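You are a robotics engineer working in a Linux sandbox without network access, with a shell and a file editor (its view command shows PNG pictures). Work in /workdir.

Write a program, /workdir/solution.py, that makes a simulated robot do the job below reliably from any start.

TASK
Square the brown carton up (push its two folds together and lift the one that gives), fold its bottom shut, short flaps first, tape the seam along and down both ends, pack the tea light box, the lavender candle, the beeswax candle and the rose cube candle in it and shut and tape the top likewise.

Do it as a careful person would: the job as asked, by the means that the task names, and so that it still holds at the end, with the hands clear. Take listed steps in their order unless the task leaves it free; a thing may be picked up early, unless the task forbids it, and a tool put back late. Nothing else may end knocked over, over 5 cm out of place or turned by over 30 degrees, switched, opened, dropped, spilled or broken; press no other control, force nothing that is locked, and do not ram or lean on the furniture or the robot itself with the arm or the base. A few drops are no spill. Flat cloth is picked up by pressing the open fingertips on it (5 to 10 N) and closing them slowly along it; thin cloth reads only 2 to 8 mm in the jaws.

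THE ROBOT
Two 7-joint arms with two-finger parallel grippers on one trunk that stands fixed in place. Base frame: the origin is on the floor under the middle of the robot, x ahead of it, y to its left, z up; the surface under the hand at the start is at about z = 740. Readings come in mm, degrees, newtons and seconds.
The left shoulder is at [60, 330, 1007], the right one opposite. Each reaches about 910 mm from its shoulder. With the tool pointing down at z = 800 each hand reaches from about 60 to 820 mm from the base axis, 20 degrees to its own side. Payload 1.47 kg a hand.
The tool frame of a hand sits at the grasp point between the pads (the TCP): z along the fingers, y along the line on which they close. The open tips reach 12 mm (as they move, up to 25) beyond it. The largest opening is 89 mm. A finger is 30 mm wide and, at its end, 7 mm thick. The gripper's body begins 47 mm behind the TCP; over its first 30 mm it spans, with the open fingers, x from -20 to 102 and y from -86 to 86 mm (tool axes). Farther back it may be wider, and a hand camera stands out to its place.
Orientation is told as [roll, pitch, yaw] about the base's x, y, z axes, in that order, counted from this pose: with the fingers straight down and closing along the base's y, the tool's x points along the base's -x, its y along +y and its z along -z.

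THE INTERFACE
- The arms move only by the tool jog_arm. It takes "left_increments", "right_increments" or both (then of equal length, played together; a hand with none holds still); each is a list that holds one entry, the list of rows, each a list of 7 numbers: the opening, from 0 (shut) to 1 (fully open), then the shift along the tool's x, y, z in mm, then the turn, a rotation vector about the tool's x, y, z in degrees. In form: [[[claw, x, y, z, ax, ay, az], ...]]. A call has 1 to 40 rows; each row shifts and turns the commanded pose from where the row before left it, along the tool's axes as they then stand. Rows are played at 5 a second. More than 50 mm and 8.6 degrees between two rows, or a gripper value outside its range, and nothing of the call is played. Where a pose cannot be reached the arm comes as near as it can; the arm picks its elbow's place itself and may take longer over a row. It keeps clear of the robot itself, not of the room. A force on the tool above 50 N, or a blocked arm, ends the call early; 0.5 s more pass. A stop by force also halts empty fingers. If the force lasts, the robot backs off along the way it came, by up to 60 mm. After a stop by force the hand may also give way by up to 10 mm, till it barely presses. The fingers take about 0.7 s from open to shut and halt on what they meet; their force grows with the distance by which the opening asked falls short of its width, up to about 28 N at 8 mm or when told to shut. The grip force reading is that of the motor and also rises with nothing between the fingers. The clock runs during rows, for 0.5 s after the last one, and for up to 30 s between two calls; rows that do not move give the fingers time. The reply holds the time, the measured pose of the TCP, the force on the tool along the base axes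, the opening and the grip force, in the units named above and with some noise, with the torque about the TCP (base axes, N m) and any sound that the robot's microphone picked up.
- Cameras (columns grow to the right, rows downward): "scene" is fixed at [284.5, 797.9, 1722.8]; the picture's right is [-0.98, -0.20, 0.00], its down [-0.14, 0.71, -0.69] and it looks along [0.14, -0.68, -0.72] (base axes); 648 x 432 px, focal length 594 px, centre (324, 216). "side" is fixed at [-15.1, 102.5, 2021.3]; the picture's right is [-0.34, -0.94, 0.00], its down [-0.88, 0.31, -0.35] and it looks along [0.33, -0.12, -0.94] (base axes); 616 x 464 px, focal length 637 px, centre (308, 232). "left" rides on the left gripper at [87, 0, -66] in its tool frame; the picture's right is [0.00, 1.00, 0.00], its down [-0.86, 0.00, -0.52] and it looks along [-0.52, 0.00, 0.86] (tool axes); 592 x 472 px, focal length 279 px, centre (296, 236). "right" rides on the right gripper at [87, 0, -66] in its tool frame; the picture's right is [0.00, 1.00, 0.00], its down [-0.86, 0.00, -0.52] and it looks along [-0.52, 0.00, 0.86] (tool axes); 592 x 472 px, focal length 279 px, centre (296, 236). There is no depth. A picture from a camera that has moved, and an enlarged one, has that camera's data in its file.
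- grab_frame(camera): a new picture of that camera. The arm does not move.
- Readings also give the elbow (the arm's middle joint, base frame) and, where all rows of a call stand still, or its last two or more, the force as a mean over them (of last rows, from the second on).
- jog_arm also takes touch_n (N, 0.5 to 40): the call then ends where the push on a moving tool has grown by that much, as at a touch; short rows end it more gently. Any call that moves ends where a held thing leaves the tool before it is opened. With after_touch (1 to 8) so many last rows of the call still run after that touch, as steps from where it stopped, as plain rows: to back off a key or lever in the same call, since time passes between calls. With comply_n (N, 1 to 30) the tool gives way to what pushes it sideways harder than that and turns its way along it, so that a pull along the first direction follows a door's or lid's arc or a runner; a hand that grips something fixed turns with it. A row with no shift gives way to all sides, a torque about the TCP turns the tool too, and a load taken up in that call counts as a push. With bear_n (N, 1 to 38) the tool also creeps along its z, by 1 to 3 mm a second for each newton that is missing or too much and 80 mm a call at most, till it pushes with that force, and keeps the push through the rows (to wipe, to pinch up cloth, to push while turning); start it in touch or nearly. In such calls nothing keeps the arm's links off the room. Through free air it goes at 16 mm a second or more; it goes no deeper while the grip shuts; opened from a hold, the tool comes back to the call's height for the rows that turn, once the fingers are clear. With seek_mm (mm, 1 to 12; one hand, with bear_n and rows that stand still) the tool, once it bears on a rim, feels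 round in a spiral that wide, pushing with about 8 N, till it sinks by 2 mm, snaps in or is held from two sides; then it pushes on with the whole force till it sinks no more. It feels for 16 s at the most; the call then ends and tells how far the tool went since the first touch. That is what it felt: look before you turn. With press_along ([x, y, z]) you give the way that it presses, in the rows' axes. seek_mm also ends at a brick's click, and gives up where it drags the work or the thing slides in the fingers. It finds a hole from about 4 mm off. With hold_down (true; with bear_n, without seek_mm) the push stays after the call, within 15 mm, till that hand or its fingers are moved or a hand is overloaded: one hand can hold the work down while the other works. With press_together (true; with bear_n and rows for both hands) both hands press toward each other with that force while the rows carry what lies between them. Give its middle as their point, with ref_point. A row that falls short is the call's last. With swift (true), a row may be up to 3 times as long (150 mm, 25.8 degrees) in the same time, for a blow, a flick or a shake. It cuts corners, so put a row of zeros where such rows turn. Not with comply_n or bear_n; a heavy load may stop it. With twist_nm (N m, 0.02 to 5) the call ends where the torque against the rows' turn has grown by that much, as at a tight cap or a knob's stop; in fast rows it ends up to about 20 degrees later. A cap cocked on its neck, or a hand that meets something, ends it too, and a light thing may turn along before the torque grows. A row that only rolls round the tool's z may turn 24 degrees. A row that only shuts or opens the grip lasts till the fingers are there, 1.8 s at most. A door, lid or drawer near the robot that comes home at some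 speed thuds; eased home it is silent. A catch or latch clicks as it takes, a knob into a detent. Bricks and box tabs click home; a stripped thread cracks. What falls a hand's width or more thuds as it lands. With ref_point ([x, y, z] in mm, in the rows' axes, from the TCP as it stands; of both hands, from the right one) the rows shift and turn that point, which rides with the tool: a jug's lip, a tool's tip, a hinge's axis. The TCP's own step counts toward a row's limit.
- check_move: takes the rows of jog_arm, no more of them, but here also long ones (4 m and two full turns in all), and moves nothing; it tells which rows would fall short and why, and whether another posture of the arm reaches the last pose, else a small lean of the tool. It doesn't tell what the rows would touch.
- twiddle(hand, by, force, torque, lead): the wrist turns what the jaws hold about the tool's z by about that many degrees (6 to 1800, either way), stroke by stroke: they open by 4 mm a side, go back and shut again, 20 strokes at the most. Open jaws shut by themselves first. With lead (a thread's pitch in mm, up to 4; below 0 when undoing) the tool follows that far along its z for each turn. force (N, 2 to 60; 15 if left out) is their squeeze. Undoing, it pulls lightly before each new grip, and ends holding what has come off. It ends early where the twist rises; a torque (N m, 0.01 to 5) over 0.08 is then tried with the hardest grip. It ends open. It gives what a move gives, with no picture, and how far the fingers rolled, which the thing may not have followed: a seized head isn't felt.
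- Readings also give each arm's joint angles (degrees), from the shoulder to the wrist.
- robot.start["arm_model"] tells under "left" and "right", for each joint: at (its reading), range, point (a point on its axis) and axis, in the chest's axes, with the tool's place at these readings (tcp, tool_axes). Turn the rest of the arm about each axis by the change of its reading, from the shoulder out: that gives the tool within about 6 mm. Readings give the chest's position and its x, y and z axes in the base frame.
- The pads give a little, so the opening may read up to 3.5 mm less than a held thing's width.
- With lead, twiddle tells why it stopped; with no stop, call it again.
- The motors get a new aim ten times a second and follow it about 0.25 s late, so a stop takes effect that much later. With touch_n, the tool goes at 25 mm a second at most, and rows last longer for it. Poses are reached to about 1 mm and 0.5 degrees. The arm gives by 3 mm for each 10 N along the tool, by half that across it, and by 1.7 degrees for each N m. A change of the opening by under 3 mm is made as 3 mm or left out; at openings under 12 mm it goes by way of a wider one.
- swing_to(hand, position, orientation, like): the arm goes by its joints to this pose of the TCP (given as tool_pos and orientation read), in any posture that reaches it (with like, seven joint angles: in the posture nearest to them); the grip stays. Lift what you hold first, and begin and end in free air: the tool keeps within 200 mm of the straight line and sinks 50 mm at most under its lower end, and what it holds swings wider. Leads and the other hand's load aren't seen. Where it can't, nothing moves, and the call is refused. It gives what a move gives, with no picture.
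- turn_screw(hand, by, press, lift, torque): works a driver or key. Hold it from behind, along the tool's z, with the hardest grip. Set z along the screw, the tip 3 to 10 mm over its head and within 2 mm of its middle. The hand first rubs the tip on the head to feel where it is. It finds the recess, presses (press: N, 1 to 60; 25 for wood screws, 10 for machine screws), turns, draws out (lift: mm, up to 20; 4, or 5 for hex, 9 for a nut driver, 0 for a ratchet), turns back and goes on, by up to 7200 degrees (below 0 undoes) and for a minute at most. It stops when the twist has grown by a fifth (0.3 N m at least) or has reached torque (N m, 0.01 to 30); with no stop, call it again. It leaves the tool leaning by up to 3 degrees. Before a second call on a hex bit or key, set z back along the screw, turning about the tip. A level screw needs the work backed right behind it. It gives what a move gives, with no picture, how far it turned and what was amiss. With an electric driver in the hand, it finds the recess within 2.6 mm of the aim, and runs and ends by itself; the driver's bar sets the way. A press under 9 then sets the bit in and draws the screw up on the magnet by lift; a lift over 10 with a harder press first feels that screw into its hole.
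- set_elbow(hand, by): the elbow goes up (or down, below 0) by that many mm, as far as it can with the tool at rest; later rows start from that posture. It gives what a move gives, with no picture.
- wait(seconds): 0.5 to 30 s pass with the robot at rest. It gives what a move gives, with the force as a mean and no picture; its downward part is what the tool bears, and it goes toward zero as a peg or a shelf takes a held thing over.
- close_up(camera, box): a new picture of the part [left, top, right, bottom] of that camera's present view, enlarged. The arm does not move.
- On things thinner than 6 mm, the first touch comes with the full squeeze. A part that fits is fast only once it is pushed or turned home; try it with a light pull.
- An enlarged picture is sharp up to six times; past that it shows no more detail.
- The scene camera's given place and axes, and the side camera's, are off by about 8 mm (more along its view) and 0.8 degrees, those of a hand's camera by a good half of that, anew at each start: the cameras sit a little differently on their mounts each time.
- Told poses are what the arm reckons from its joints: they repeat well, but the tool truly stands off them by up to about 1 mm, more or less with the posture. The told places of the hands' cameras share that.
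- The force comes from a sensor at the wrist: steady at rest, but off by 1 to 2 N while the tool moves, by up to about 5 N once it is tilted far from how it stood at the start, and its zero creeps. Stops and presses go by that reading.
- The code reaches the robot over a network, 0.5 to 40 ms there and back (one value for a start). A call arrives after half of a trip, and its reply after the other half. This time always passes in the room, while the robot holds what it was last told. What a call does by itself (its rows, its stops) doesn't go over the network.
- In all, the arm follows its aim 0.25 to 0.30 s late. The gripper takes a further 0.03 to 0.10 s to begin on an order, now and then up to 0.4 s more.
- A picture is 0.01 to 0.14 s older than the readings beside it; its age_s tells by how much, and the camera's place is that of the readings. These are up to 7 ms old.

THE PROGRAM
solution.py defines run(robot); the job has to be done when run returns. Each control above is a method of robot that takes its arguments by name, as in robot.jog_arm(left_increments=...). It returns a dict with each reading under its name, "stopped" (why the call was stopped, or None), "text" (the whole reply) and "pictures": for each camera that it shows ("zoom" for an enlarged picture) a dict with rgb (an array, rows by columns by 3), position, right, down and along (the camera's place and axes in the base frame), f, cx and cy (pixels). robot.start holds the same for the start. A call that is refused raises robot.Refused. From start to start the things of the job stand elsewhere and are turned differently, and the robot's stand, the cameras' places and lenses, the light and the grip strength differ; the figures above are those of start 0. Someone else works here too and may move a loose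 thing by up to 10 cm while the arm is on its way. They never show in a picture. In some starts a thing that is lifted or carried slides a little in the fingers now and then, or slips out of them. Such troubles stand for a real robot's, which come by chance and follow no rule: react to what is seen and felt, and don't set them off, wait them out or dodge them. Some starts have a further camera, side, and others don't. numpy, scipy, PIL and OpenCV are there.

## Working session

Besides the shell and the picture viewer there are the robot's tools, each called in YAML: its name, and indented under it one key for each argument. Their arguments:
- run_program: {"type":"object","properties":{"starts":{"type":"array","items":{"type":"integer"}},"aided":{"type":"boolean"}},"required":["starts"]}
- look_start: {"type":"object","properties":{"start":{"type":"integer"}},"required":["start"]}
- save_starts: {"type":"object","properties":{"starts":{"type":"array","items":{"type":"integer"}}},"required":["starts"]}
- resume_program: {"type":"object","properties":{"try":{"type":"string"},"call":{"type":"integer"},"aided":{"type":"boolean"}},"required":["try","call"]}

Start 0 reads:
time: 0.0
left_tool_pos: [422.9, 187.8, 1081.4]
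left_orientation: [0.0, -0.1, -0.1]
left_wrist_force: [0.0, 0.0, 0.0]
left_wrist_torque: [0.0, 0.0, 0.0]
left_opening: 88.9
left_gripper_force: 0.0
left_joint angles: [38.4, -17.9, -14.2, 115.7, -4.4, 81.6, -154.6]
left_elbow: [35.0, 366.0, 1301.1]
right_tool_pos: [429.6, -170.4, 1003.5]
right_orientation: [0.0, 0.1, 0.1]
right_wrist_force: [0.0, 0.0, 0.0]
right_wrist_torque: [0.0, 0.0, 0.0]
right_opening: 88.9
right_gripper_force: 0.1
right_joint angles: [82.6, -24.2, -51.3, 124.9, -19.7, 71.9, -139.8]
right_elbow: [88.9, -424.0, 1287.9]
chest position: [0.1, -0.2, 1006.9]
chest axes: [[1.0, 0.0004, 0.0], [-0.0004, 1.0, 0.0], [0.0, 0.0, 1.0]]
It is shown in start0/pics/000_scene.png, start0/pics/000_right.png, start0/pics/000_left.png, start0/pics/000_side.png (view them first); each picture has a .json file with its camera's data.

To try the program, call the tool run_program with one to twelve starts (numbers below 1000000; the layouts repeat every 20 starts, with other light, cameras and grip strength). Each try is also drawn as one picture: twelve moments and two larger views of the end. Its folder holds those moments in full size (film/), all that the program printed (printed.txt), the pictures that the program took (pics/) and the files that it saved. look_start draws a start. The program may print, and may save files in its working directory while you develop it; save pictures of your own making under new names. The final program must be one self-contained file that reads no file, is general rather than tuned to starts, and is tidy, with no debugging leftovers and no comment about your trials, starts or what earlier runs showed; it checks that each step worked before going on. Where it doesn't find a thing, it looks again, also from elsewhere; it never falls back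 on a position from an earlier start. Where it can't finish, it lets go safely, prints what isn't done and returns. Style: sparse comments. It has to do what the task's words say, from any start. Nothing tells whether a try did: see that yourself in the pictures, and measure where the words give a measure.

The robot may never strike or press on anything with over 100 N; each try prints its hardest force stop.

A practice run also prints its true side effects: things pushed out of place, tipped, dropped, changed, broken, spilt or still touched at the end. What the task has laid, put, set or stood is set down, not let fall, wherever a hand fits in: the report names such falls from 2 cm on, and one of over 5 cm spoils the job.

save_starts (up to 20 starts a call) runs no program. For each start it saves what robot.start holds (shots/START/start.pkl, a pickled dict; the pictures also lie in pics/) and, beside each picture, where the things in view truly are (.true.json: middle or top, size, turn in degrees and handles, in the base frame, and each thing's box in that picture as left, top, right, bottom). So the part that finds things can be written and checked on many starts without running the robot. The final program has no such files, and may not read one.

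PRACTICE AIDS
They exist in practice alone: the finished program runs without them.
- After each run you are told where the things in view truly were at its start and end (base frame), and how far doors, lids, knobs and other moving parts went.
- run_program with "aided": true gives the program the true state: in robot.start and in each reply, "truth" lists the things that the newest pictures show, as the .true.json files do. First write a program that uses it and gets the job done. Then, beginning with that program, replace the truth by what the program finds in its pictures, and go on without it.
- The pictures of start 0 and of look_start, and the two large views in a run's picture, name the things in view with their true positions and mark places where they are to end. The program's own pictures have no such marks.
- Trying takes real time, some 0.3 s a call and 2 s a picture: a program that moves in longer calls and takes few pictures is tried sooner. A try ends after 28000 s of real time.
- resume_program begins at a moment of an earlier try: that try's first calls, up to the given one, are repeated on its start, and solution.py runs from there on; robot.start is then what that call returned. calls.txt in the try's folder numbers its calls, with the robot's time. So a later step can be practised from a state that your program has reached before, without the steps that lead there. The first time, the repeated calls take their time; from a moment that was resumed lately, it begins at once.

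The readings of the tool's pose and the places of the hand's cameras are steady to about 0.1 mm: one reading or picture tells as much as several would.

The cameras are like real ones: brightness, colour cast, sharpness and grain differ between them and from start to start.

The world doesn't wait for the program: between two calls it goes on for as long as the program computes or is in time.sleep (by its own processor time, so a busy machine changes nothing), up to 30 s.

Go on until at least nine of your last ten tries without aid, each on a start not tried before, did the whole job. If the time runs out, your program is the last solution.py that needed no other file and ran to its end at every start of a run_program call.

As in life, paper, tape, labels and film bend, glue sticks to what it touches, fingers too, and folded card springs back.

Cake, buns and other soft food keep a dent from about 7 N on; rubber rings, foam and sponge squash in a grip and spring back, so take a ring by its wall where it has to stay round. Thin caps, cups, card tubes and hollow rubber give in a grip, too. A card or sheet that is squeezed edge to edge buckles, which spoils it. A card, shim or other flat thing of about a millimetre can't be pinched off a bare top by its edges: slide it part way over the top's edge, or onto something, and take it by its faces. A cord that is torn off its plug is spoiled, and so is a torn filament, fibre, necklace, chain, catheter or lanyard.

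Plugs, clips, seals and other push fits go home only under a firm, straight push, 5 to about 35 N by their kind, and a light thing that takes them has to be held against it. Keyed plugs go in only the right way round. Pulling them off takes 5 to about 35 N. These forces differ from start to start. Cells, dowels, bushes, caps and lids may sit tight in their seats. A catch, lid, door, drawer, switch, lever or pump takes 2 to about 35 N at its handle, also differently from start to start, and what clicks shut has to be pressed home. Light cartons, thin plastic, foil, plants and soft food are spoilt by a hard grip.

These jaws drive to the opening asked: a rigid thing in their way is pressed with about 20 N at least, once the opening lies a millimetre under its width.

```bash
cd /workdir; ls -laR . | head -50; nproc; free -g; python3 -V
```

```text
.:
total 16
drwxr-xr-x  4 agent agent 4096 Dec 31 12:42 .
drwxr-xr-x 22 root  root  4096 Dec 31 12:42 ..
drwxr-xr-x  2 agent agent 4096 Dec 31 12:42 pics
drwxr-xr-x  3 agent agent 4096 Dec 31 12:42 start0

./pics:
total 8
drwxr-xr-x 2 agent agent 4096 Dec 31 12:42 .
drwxr-xr-x 4 agent agent 4096 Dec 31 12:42 ..

./start0:
total 12
drwxr-xr-x 3 agent agent 4096 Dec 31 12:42 .
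drwxr-xr-x 4 agent agent 4096 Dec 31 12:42 ..
drwxr-xr-x 2 agent agent 4096 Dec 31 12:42 pics

./start0/pics:
total 1604
drwxr-xr-x 2 agent agent   4096 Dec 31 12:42 .
drwxr-xr-x 3 agent agent   4096 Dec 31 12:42 ..
-rw-r--r-- 1 agent agent    193 Jan  1  1970 000_left.json
-rw-r--r-- 1 agent agent 406839 Jan  1  1970 000_left.png
-rw-r--r-- 1 agent agent    195 Jan  1  1970 000_right.json
-rw-r--r-- 1 agent agent 352447 Jan  1  1970 000_right.png
-rw-r--r-- 1 agent agent    194 Jan  1  1970 000_scene.json
-rw-r--r-- 1 agent agent 416465 Jan  1  1970 000_scene.png
-rw-r--r-- 1 agent agent    196 Jan  1  1970 000_side.json
-rw-r--r-- 1 agent agent 432780 Jan  1  1970 000_side.png
2
               total        used        free      shared  buff/cache   available
Mem:               3           0           3           0           0           3
Swap:              0           0           0
Python 3.13.15
```

View /workdir/start0/pics/000_scene.png

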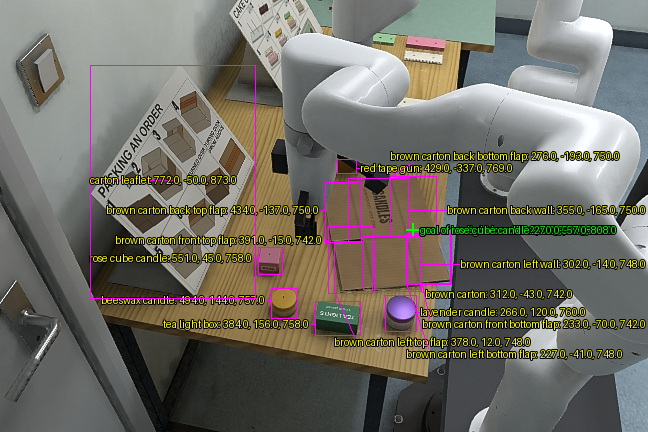

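View /workdir/start0/pics/000_side.png

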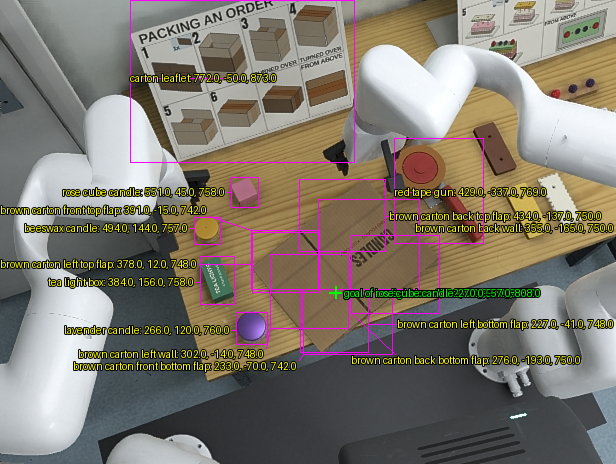

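View /workdir/start0/pics/000_left.png

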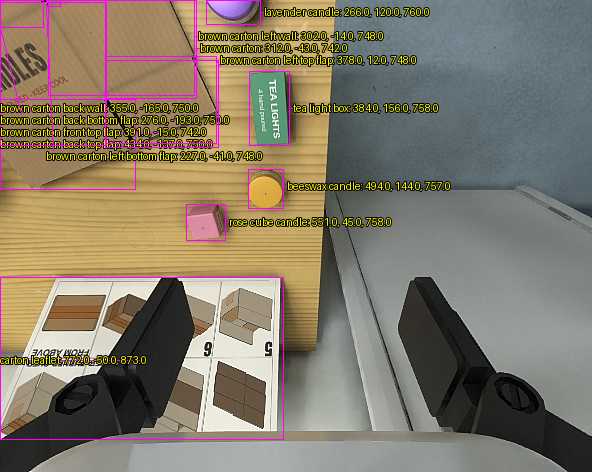

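View /workdir/start0/pics/000_right.png

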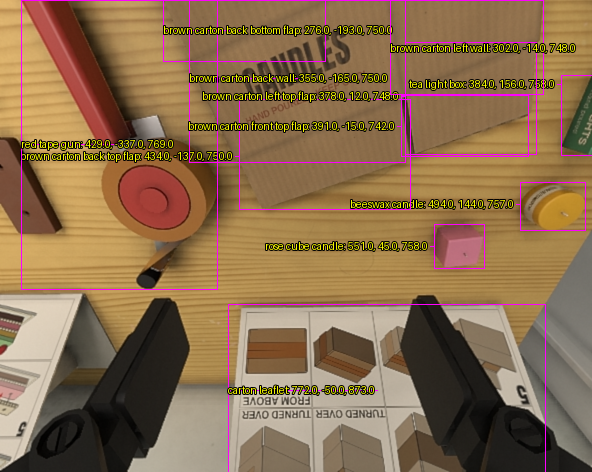

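save_starts:
  starts: [0,1,2,3,4,5,6,7,8,9,10,11,12,13,14,15,16,17,18,19]

```text
shots/0: start.pkl, pics/000_scene.true.json, pics/000_right.true.json, pics/000_left.true.json, pics/000_side.true.json
shots/1: start.pkl, pics/000_scene.true.json, pics/000_right.true.json, pics/000_left.true.json, pics/000_side.true.json
shots/2: start.pkl, pics/000_scene.true.json, pics/000_right.true.json, pics/000_left.true.json, pics/000_side.true.json
shots/3: start.pkl, pics/000_scene.true.json, pics/000_right.true.json, pics/000_left.true.json, pics/000_side.true.json
shots/4: start.pkl, pics/000_scene.true.json, pics/000_right.true.json, pics/000_left.true.json, pics/000_side.true.json
shots/5: start.pkl, pics/000_scene.true.json, pics/000_right.true.json, pics/000_left.true.json, pics/000_side.true.json
shots/6: start.pkl, pics/000_scene.true.json, pics/000_right.true.json, pics/000_left.true.json, pics/000_side.true.json
shots/7: start.pkl, pics/000_scene.true.json, pics/000_right.true.json, pics/000_left.true.json, pics/000_side.true.json
shots/8: start.pkl, pics/000_scene.true.json, pics/000_right.true.json, pics/000_left.true.json, pics/000_side.true.json
shots/9: start.pkl, pics/000_scene.true.json, pics/000_right.true.json, pics/000_left.true.json, pics/000_side.true.json
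shots/10: start.pkl, pics/000_scene.true.json, pics/000_right.true.json, pics/000_left.true.json, pics/000_side.true.json
shots/11: start.pkl, pics/000_scene.true.json, pics/000_right.true.json, pics/000_left.true.json, pics/000_side.true.json
shots/12: start.pkl, pics/000_scene.true.json, pics/000_right.true.json, pics/000_left.true.json, pics/000_side.true.json
shots/13: start.pkl, pics/000_scene.true.json, pics/000_right.true.json, pics/000_left.true.json, pics/000_side.true.json
shots/14: start.pkl, pics/000_scene.true.json, pics/000_right.true.json, pics/000_left.true.json, pics/000_side.true.json
shots/15: start.pkl, pics/000_scene.true.json, pics/000_right.true.json, pics/000_left.true.json, pics/000_side.true.json
shots/16: start.pkl, pics/000_scene.true.json, pics/000_right.true.json, pics/000_left.true.json, pics/000_side.true.json
shots/17: start.pkl, pics/000_scene.true.json, pics/000_right.true.json, pics/000_left.true.json, pics/000_side.true.json
shots/18: start.pkl, pics/000_scene.true.json, pics/000_right.true.json, pics/000_left.true.json, pics/000_side.true.json
shots/19: start.pkl, pics/000_scene.true.json, pics/000_right.true.json, pics/000_left.true.json, pics/000_side.true.json
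```

```bash
cd /workdir; ls -la shots/0 shots/0/pics; cat shots/0/pics/000_side.true.json; echo; python3 -c "
import pickle,numpy as np
d=pickle.load(open('shots/0/start.pkl','rb'))
for k,v in d.items():
    if k=='pictures':
        for c,p in v.items():
            print(c,{a:(b if a!='rgb' else (b.shape,b.dtype)) for a,b in p.items()})
    else: print(k,':',v)
"; pip list 2>/dev/null
```

```text
shots/0:
total 3312
drwxr-xr-x  3 agent agent    4096 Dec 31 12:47 .
drwxr-xr-x 22 agent agent    4096 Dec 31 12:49 ..
drwxr-xr-x  2 agent agent    4096 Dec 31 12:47 pics
-rw-r--r--  1 agent agent 3378853 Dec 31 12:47 start.pkl

shots/0/pics:
total 1568
drwxr-xr-x 2 agent agent   4096 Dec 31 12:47 .
drwxr-xr-x 3 agent agent   4096 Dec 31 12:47 ..
-rw-r--r-- 1 agent agent    193 Jan  1  1970 000_left.json
-rw-r--r-- 1 agent agent 398809 Jan  1  1970 000_left.png
-rw-r--r-- 1 agent agent   3259 Jan  1  1970 000_left.true.json
-rw-r--r-- 1 agent agent    195 Jan  1  1970 000_right.json
-rw-r--r-- 1 agent agent 344747 Jan  1  1970 000_right.png
-rw-r--r-- 1 agent agent   3220 Jan  1  1970 000_right.true.json
-rw-r--r-- 1 agent agent    194 Jan  1  1970 000_scene.json
-rw-r--r-- 1 agent agent 397219 Jan  1  1970 000_scene.png
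-rw-r--r-- 1 agent agent   3349 Jan  1  1970 000_scene.true.json
-rw-r--r-- 1 agent agent    196 Jan  1  1970 000_side.json
-rw-r--r-- 1 agent agent 414996 Jan  1  1970 000_side.png
-rw-r--r-- 1 agent agent   3320 Jan  1  1970 000_side.true.json
{"time_s": 0.0, "things": [{"name": "brown carton", "centre": [312.0, -43.0, 742.0], "size": [190.0, 101.0, 4.0], "yaw": -71.0, "tilt": 0, "foot_top_z": [740.0, 743.0]}, {"name": "tea light box", "centre": [384.0, 156.0, 758.0], "size": [82.0, 42.0, 36.0], "yaw": 3.0, "tilt": 0, "foot_top_z": [740.0, 776.0], "box": [200, 256, 234, 304]}, {"name": "brown carton inside", "top": [270.0, -57.0, 808.0], "size": [178.0, 118.0], "yaw": -71.0}, {"name": "lavender candle", "centre": [266.0, 120.0, 760.0], "size": [58.0, 58.0, 40.0], "yaw": -69.0, "tilt": 0, "foot_top_z": [740.0, 780.0], "box": [236, 312, 267, 344]}, {"name": "beeswax candle", "centre": [494.0, 144.0, 757.0], "size": [50.0, 50.0, 35.0], "yaw": -33.0, "tilt": 0, "foot_top_z": [740.0, 775.0], "box": [194, 217, 220, 244]}, {"name": "rose cube candle", "centre": [551.0, 45.0, 758.0], "size": [44.0, 44.0, 36.0], "yaw": -173.0, "tilt": 0, "foot_top_z": [740.0, 776.0], "box": [231, 177, 258, 207]}, {"name": "brown carton back top flap", "centre": [434.0, -137.0, 750.0], "handles": [[458.0, -129.0, 750.0]], "moves": "turns", "axis": [-0.33, 0.94, 0.0], "pivot": [403.0, -148.0, 750.0], "now": 0.0, "shut_open": [90.0, 0.0], "box": [299, 179, 385, 251]}, {"name": "brown carton back wall", "centre": [355.0, -165.0, 750.0], "moves": "turns", "axis": [-0.94, -0.33, 0.0], "pivot": [387.0, -255.0, 748.0], "now": 178.0, "shut_open": [90.0, 0.0], "box": [318, 199, 419, 289]}, {"name": "red tape gun", "centre": [429.0, -337.0, 769.0], "size": [307.0, 125.0, 58.0], "yaw": 9.0, "tilt": 0, "foot_top_z":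 [740.0, 798.0], "handles": [[339.0, -369.0, 769.0]], "box": [394, 138, 483, 243]}, {"name": "brown carton back bottom flap", "centre": [276.0, -193.0, 750.0], "handles": [[263.0, -230.0, 750.0]], "moves": "turns", "axis": [0.33, -0.94, 0.0], "pivot": [308.0, -182.0, 750.0], "now": 0.0, "shut_open": [90.0, 0.0], "box": [351, 235, 439, 313]}, {"name": "brown carton front top flap", "centre": [391.0, -15.0, 742.0], "handles": [[415.0, -6.0, 742.0]], "moves": "turns", "axis": [0.33, -0.94, 0.0], "pivot": [360.0, -26.0, 742.0], "now": 0.0, "shut_open": [90.0, 0.0], "box": [251, 230, 319, 289]}, {"name": "brown carton left top flap", "centre": [378.0, 12.0, 748.0], "handles": [[401.0, 21.0, 748.0]], "moves": "turns", "axis": [-0.33, 0.94, -0.03], "pivot": [346.0, 1.0, 748.0], "now": 0.0, "shut_open": [90.0, 0.0], "box": [252, 232, 318, 292]}, {"name": "brown carton left wall", "centre": [302.0, -14.0, 748.0], "moves": "turns", "axis": [-0.94, -0.33, 0.0], "pivot": [324.0, -76.0, 748.0], "now": 2.0, "shut_open": [90.0, 0.0], "box": [270, 254, 348, 328]}, {"name": "brown carton front bottom flap", "centre": [233.0, -70.0, 742.0], "handles": [[200.0, -50.0, 742.0]], "moves": "turns", "axis": [-0.33, 0.94, 0.0], "pivot": [264.0, -59.0, 742.0], "now": 0.0, "shut_open": [90.0, 0.0], "box": [303, 289, 392, 354]}, {"name": "brown carton left bottom flap", "centre": [227.0, -41.0, 748.0], "handles": [[210.0, -68.0, 749.0]], "moves": "turns", "axis": [0.33, -0.94, 0.03], "pivot": [258.0, -30.0, 748.0], "now": 0.0, "shut_open": [90.0, 0.0], "box": [300, 289, 368, 352]}, {"name": "carton leaflet", "centre": [772.0, -50.0, 873.0], "size": [420.0, 193.0, 265.0], "yaw": -90.0, "tilt": 0, "foot_top_z": [740.0, 1005.0], "box": [130, 0, 354, 162]}]}
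stopped : None
text : time: 0.0
left_tool_pos: [422.9, 187.8, 1081.4]
left_orientation: [0.0, -0.1, -0.1]
left_wrist_force: [0.0, 0.0, 0.0]
left_wrist_torque: [0.0, 0.0, 0.0]
left_opening: 88.9
left_gripper_force: 0.0
left_joint angles: [38.4, -17.9, -14.2, 115.7, -4.4, 81.6, -154.6]
left_elbow: [35.0, 366.0, 1301.1]
right_tool_pos: [429.6, -170.4, 1003.5]
right_orientation: [0.0, 0.1, 0.1]
right_wrist_force: [0.0, 0.0, 0.0]
right_wrist_torque: [0.0, 0.0, 0.0]
right_opening: 88.9
right_gripper_force: 0.1
right_joint angles: [82.6, -24.2, -51.3, 124.9, -19.7, 71.9, -139.8]
right_elbow: [88.9, -424.0, 1287.9]
chest position: [0.1, -0.2, 1006.9]
chest axes: [[1.0, 0.0004, 0.0], [-0.0004, 1.0, 0.0], [0.0, 0.0, 1.0]]
time : 0.0
left_tool_pos : [422.9, 187.8, 1081.4]
left_orientation : [0.0, -0.1, -0.1]
left_wrist_force : [0.0, 0.0, 0.0]
left_wrist_torque : [0.0, 0.0, 0.0]
left_opening : 88.9
left_gripper_force : 0.0
left_joint angles : [38.4, -17.9, -14.2, 115.7, -4.4, 81.6, -154.6]
left_elbow : [35.0, 366.0, 1301.1]
right_tool_pos : [429.6, -170.4, 1003.5]
right_orientation : [0.0, 0.1, 0.1]
right_wrist_force : [0.0, 0.0, 0.0]
right_wrist_torque : [0.0, 0.0, 0.0]
right_opening : 88.9
right_gripper_force : 0.1
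right_joint angles : [82.6, -24.2, -51.3, 124.9, -19.7, 71.9, -139.8]
right_elbow : [88.9, -424.0, 1287.9]
chest position : [0.1, -0.2, 1006.9]
chest axes : [[1.0, 0.0004, 0.0], [-0.0004, 1.0, 0.0], [0.0, 0.0, 1.0]]
scene {'position': array([ 284.5,  797.9, 1722.8]), 'right': array([-0.9804, -0.197 ,  0.    ]), 'down': array([-0.1424,  0.7088, -0.6909]), 'along': array([ 0.1361, -0.6773, -0.723 ]), 'f': 593.5, 'cx': 324.0, 'cy': 216.0, 'age_s': 0.07, 'rgb': ((432, 648, 3), dtype('uint8'))}
right {'position': array([ 343.5, -170.7, 1069.5]), 'right': array([-6.0e-04,  1.0e+00,  1.1e-03]), 'down': array([ 8.555e-01, -1.000e-04,  5.178e-01]), 'along': array([ 0.5178,  0.0012, -0.8555]), 'f': 279.3, 'cx': 296.0, 'cy': 236.0, 'age_s': 0.037, 'rgb': ((472, 592, 3), dtype('uint8'))}
left {'position': array([ 336.2,  188. , 1147.1]), 'right': array([0.0017, 1.    , 0.0013]), 'down': array([ 0.8541, -0.0021,  0.5201]), 'along': array([ 5.201e-01,  2.000e-04, -8.541e-01]), 'f': 279.3, 'cx': 296.0, 'cy': 236.0, 'age_s': 0.021, 'rgb': ((472, 592, 3), dtype('uint8'))}
side {'position': array([ -15.1,  102.5, 2021.3]), 'right': array([-0.3353, -0.9421,  0.    ]), 'down': array([-0.884 ,  0.3146, -0.3457]), 'along': array([ 0.3257, -0.1159, -0.9384]), 'f': 637.4, 'cx': 308.0, 'cy': 232.0, 'age_s': 0.095, 'rgb': ((464, 616, 3), dtype('uint8'))}
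arm_model : {'left': {'at': [38.41, -17.88, -14.19, 115.73, -4.39, 81.57, -154.56], 'range': [[-175.0, 175.0], [-116.0, 118.0], [-175.0, 175.0], [-3.0, 181.0], [-175.0, 175.0], [-95.0, 178.0], [-175.0, 175.0]], 'point': [[60.0, 330.0, 0.0], [60.0, 330.0, 0.0], [-10.5, 385.9, 278.8], [35.4, 365.9, 294.5], [353.9, 220.4, 321.3], [353.9, 220.4, 321.3], [422.7, 187.7, 224.4]], 'axis': [[0.0, 0.0, -1.0], [0.6212, 0.7836, 0.0], [0.2406, -0.1908, -0.9517], [0.4195, 0.9046, -0.0753], [-0.893, 0.4262, 0.1449], [0.4308, 0.9025, 0.0004], [-0.0018, 0.0004, 1.0]], 'slides': [False, False, False, False, False, False, False], 'tcp': [422.9, 187.6, 74.6], 'tool_axes': [[-1.0, 0.0013, -0.0018], [0.0013, 1.0, -0.0004], [0.0018, -0.0004, -1.0]]}, 'right': {'at': [82.65, -24.17, -51.33, 124.86, -19.65, 71.91, -139.81], 'range': [[-175.0, 175.0], [-116.0, 118.0], [-175.0, 175.0], [-3.0, 181.0], [-175.0, 175.0], [-95.0, 178.0], [-175.0, 175.0]], 'point': [[60.0, -330.0, 0.0], [60.0, -330.0, 0.0], [44.6, -449.0, 267.3], [89.1, -424.5, 280.8], [371.7, -219.4, 243.4], [371.7, -219.4, 243.4], [429.6, -170.4, 146.3]], 'axis': [[0.0, 0.0, 1.0], [-0.9918, 0.128, 0.0], [-0.0524, -0.406, 0.9124], [-0.5285, 0.7865, 0.3196], [0.7252, 0.614, -0.3116], [-0.6461, 0.7632, 0.0], [-0.0009, -0.0007, -1.0]], 'slides': [False, False, False, False, False, False, False], 'tcp': [429.5, -170.5, -3.5], 'tool_axes': [[-1.0, -0.0011, 0.0009], [-0.0011, 1.0, -0.0007], [-0.0009, -0.0007, -1.0]]}}
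```

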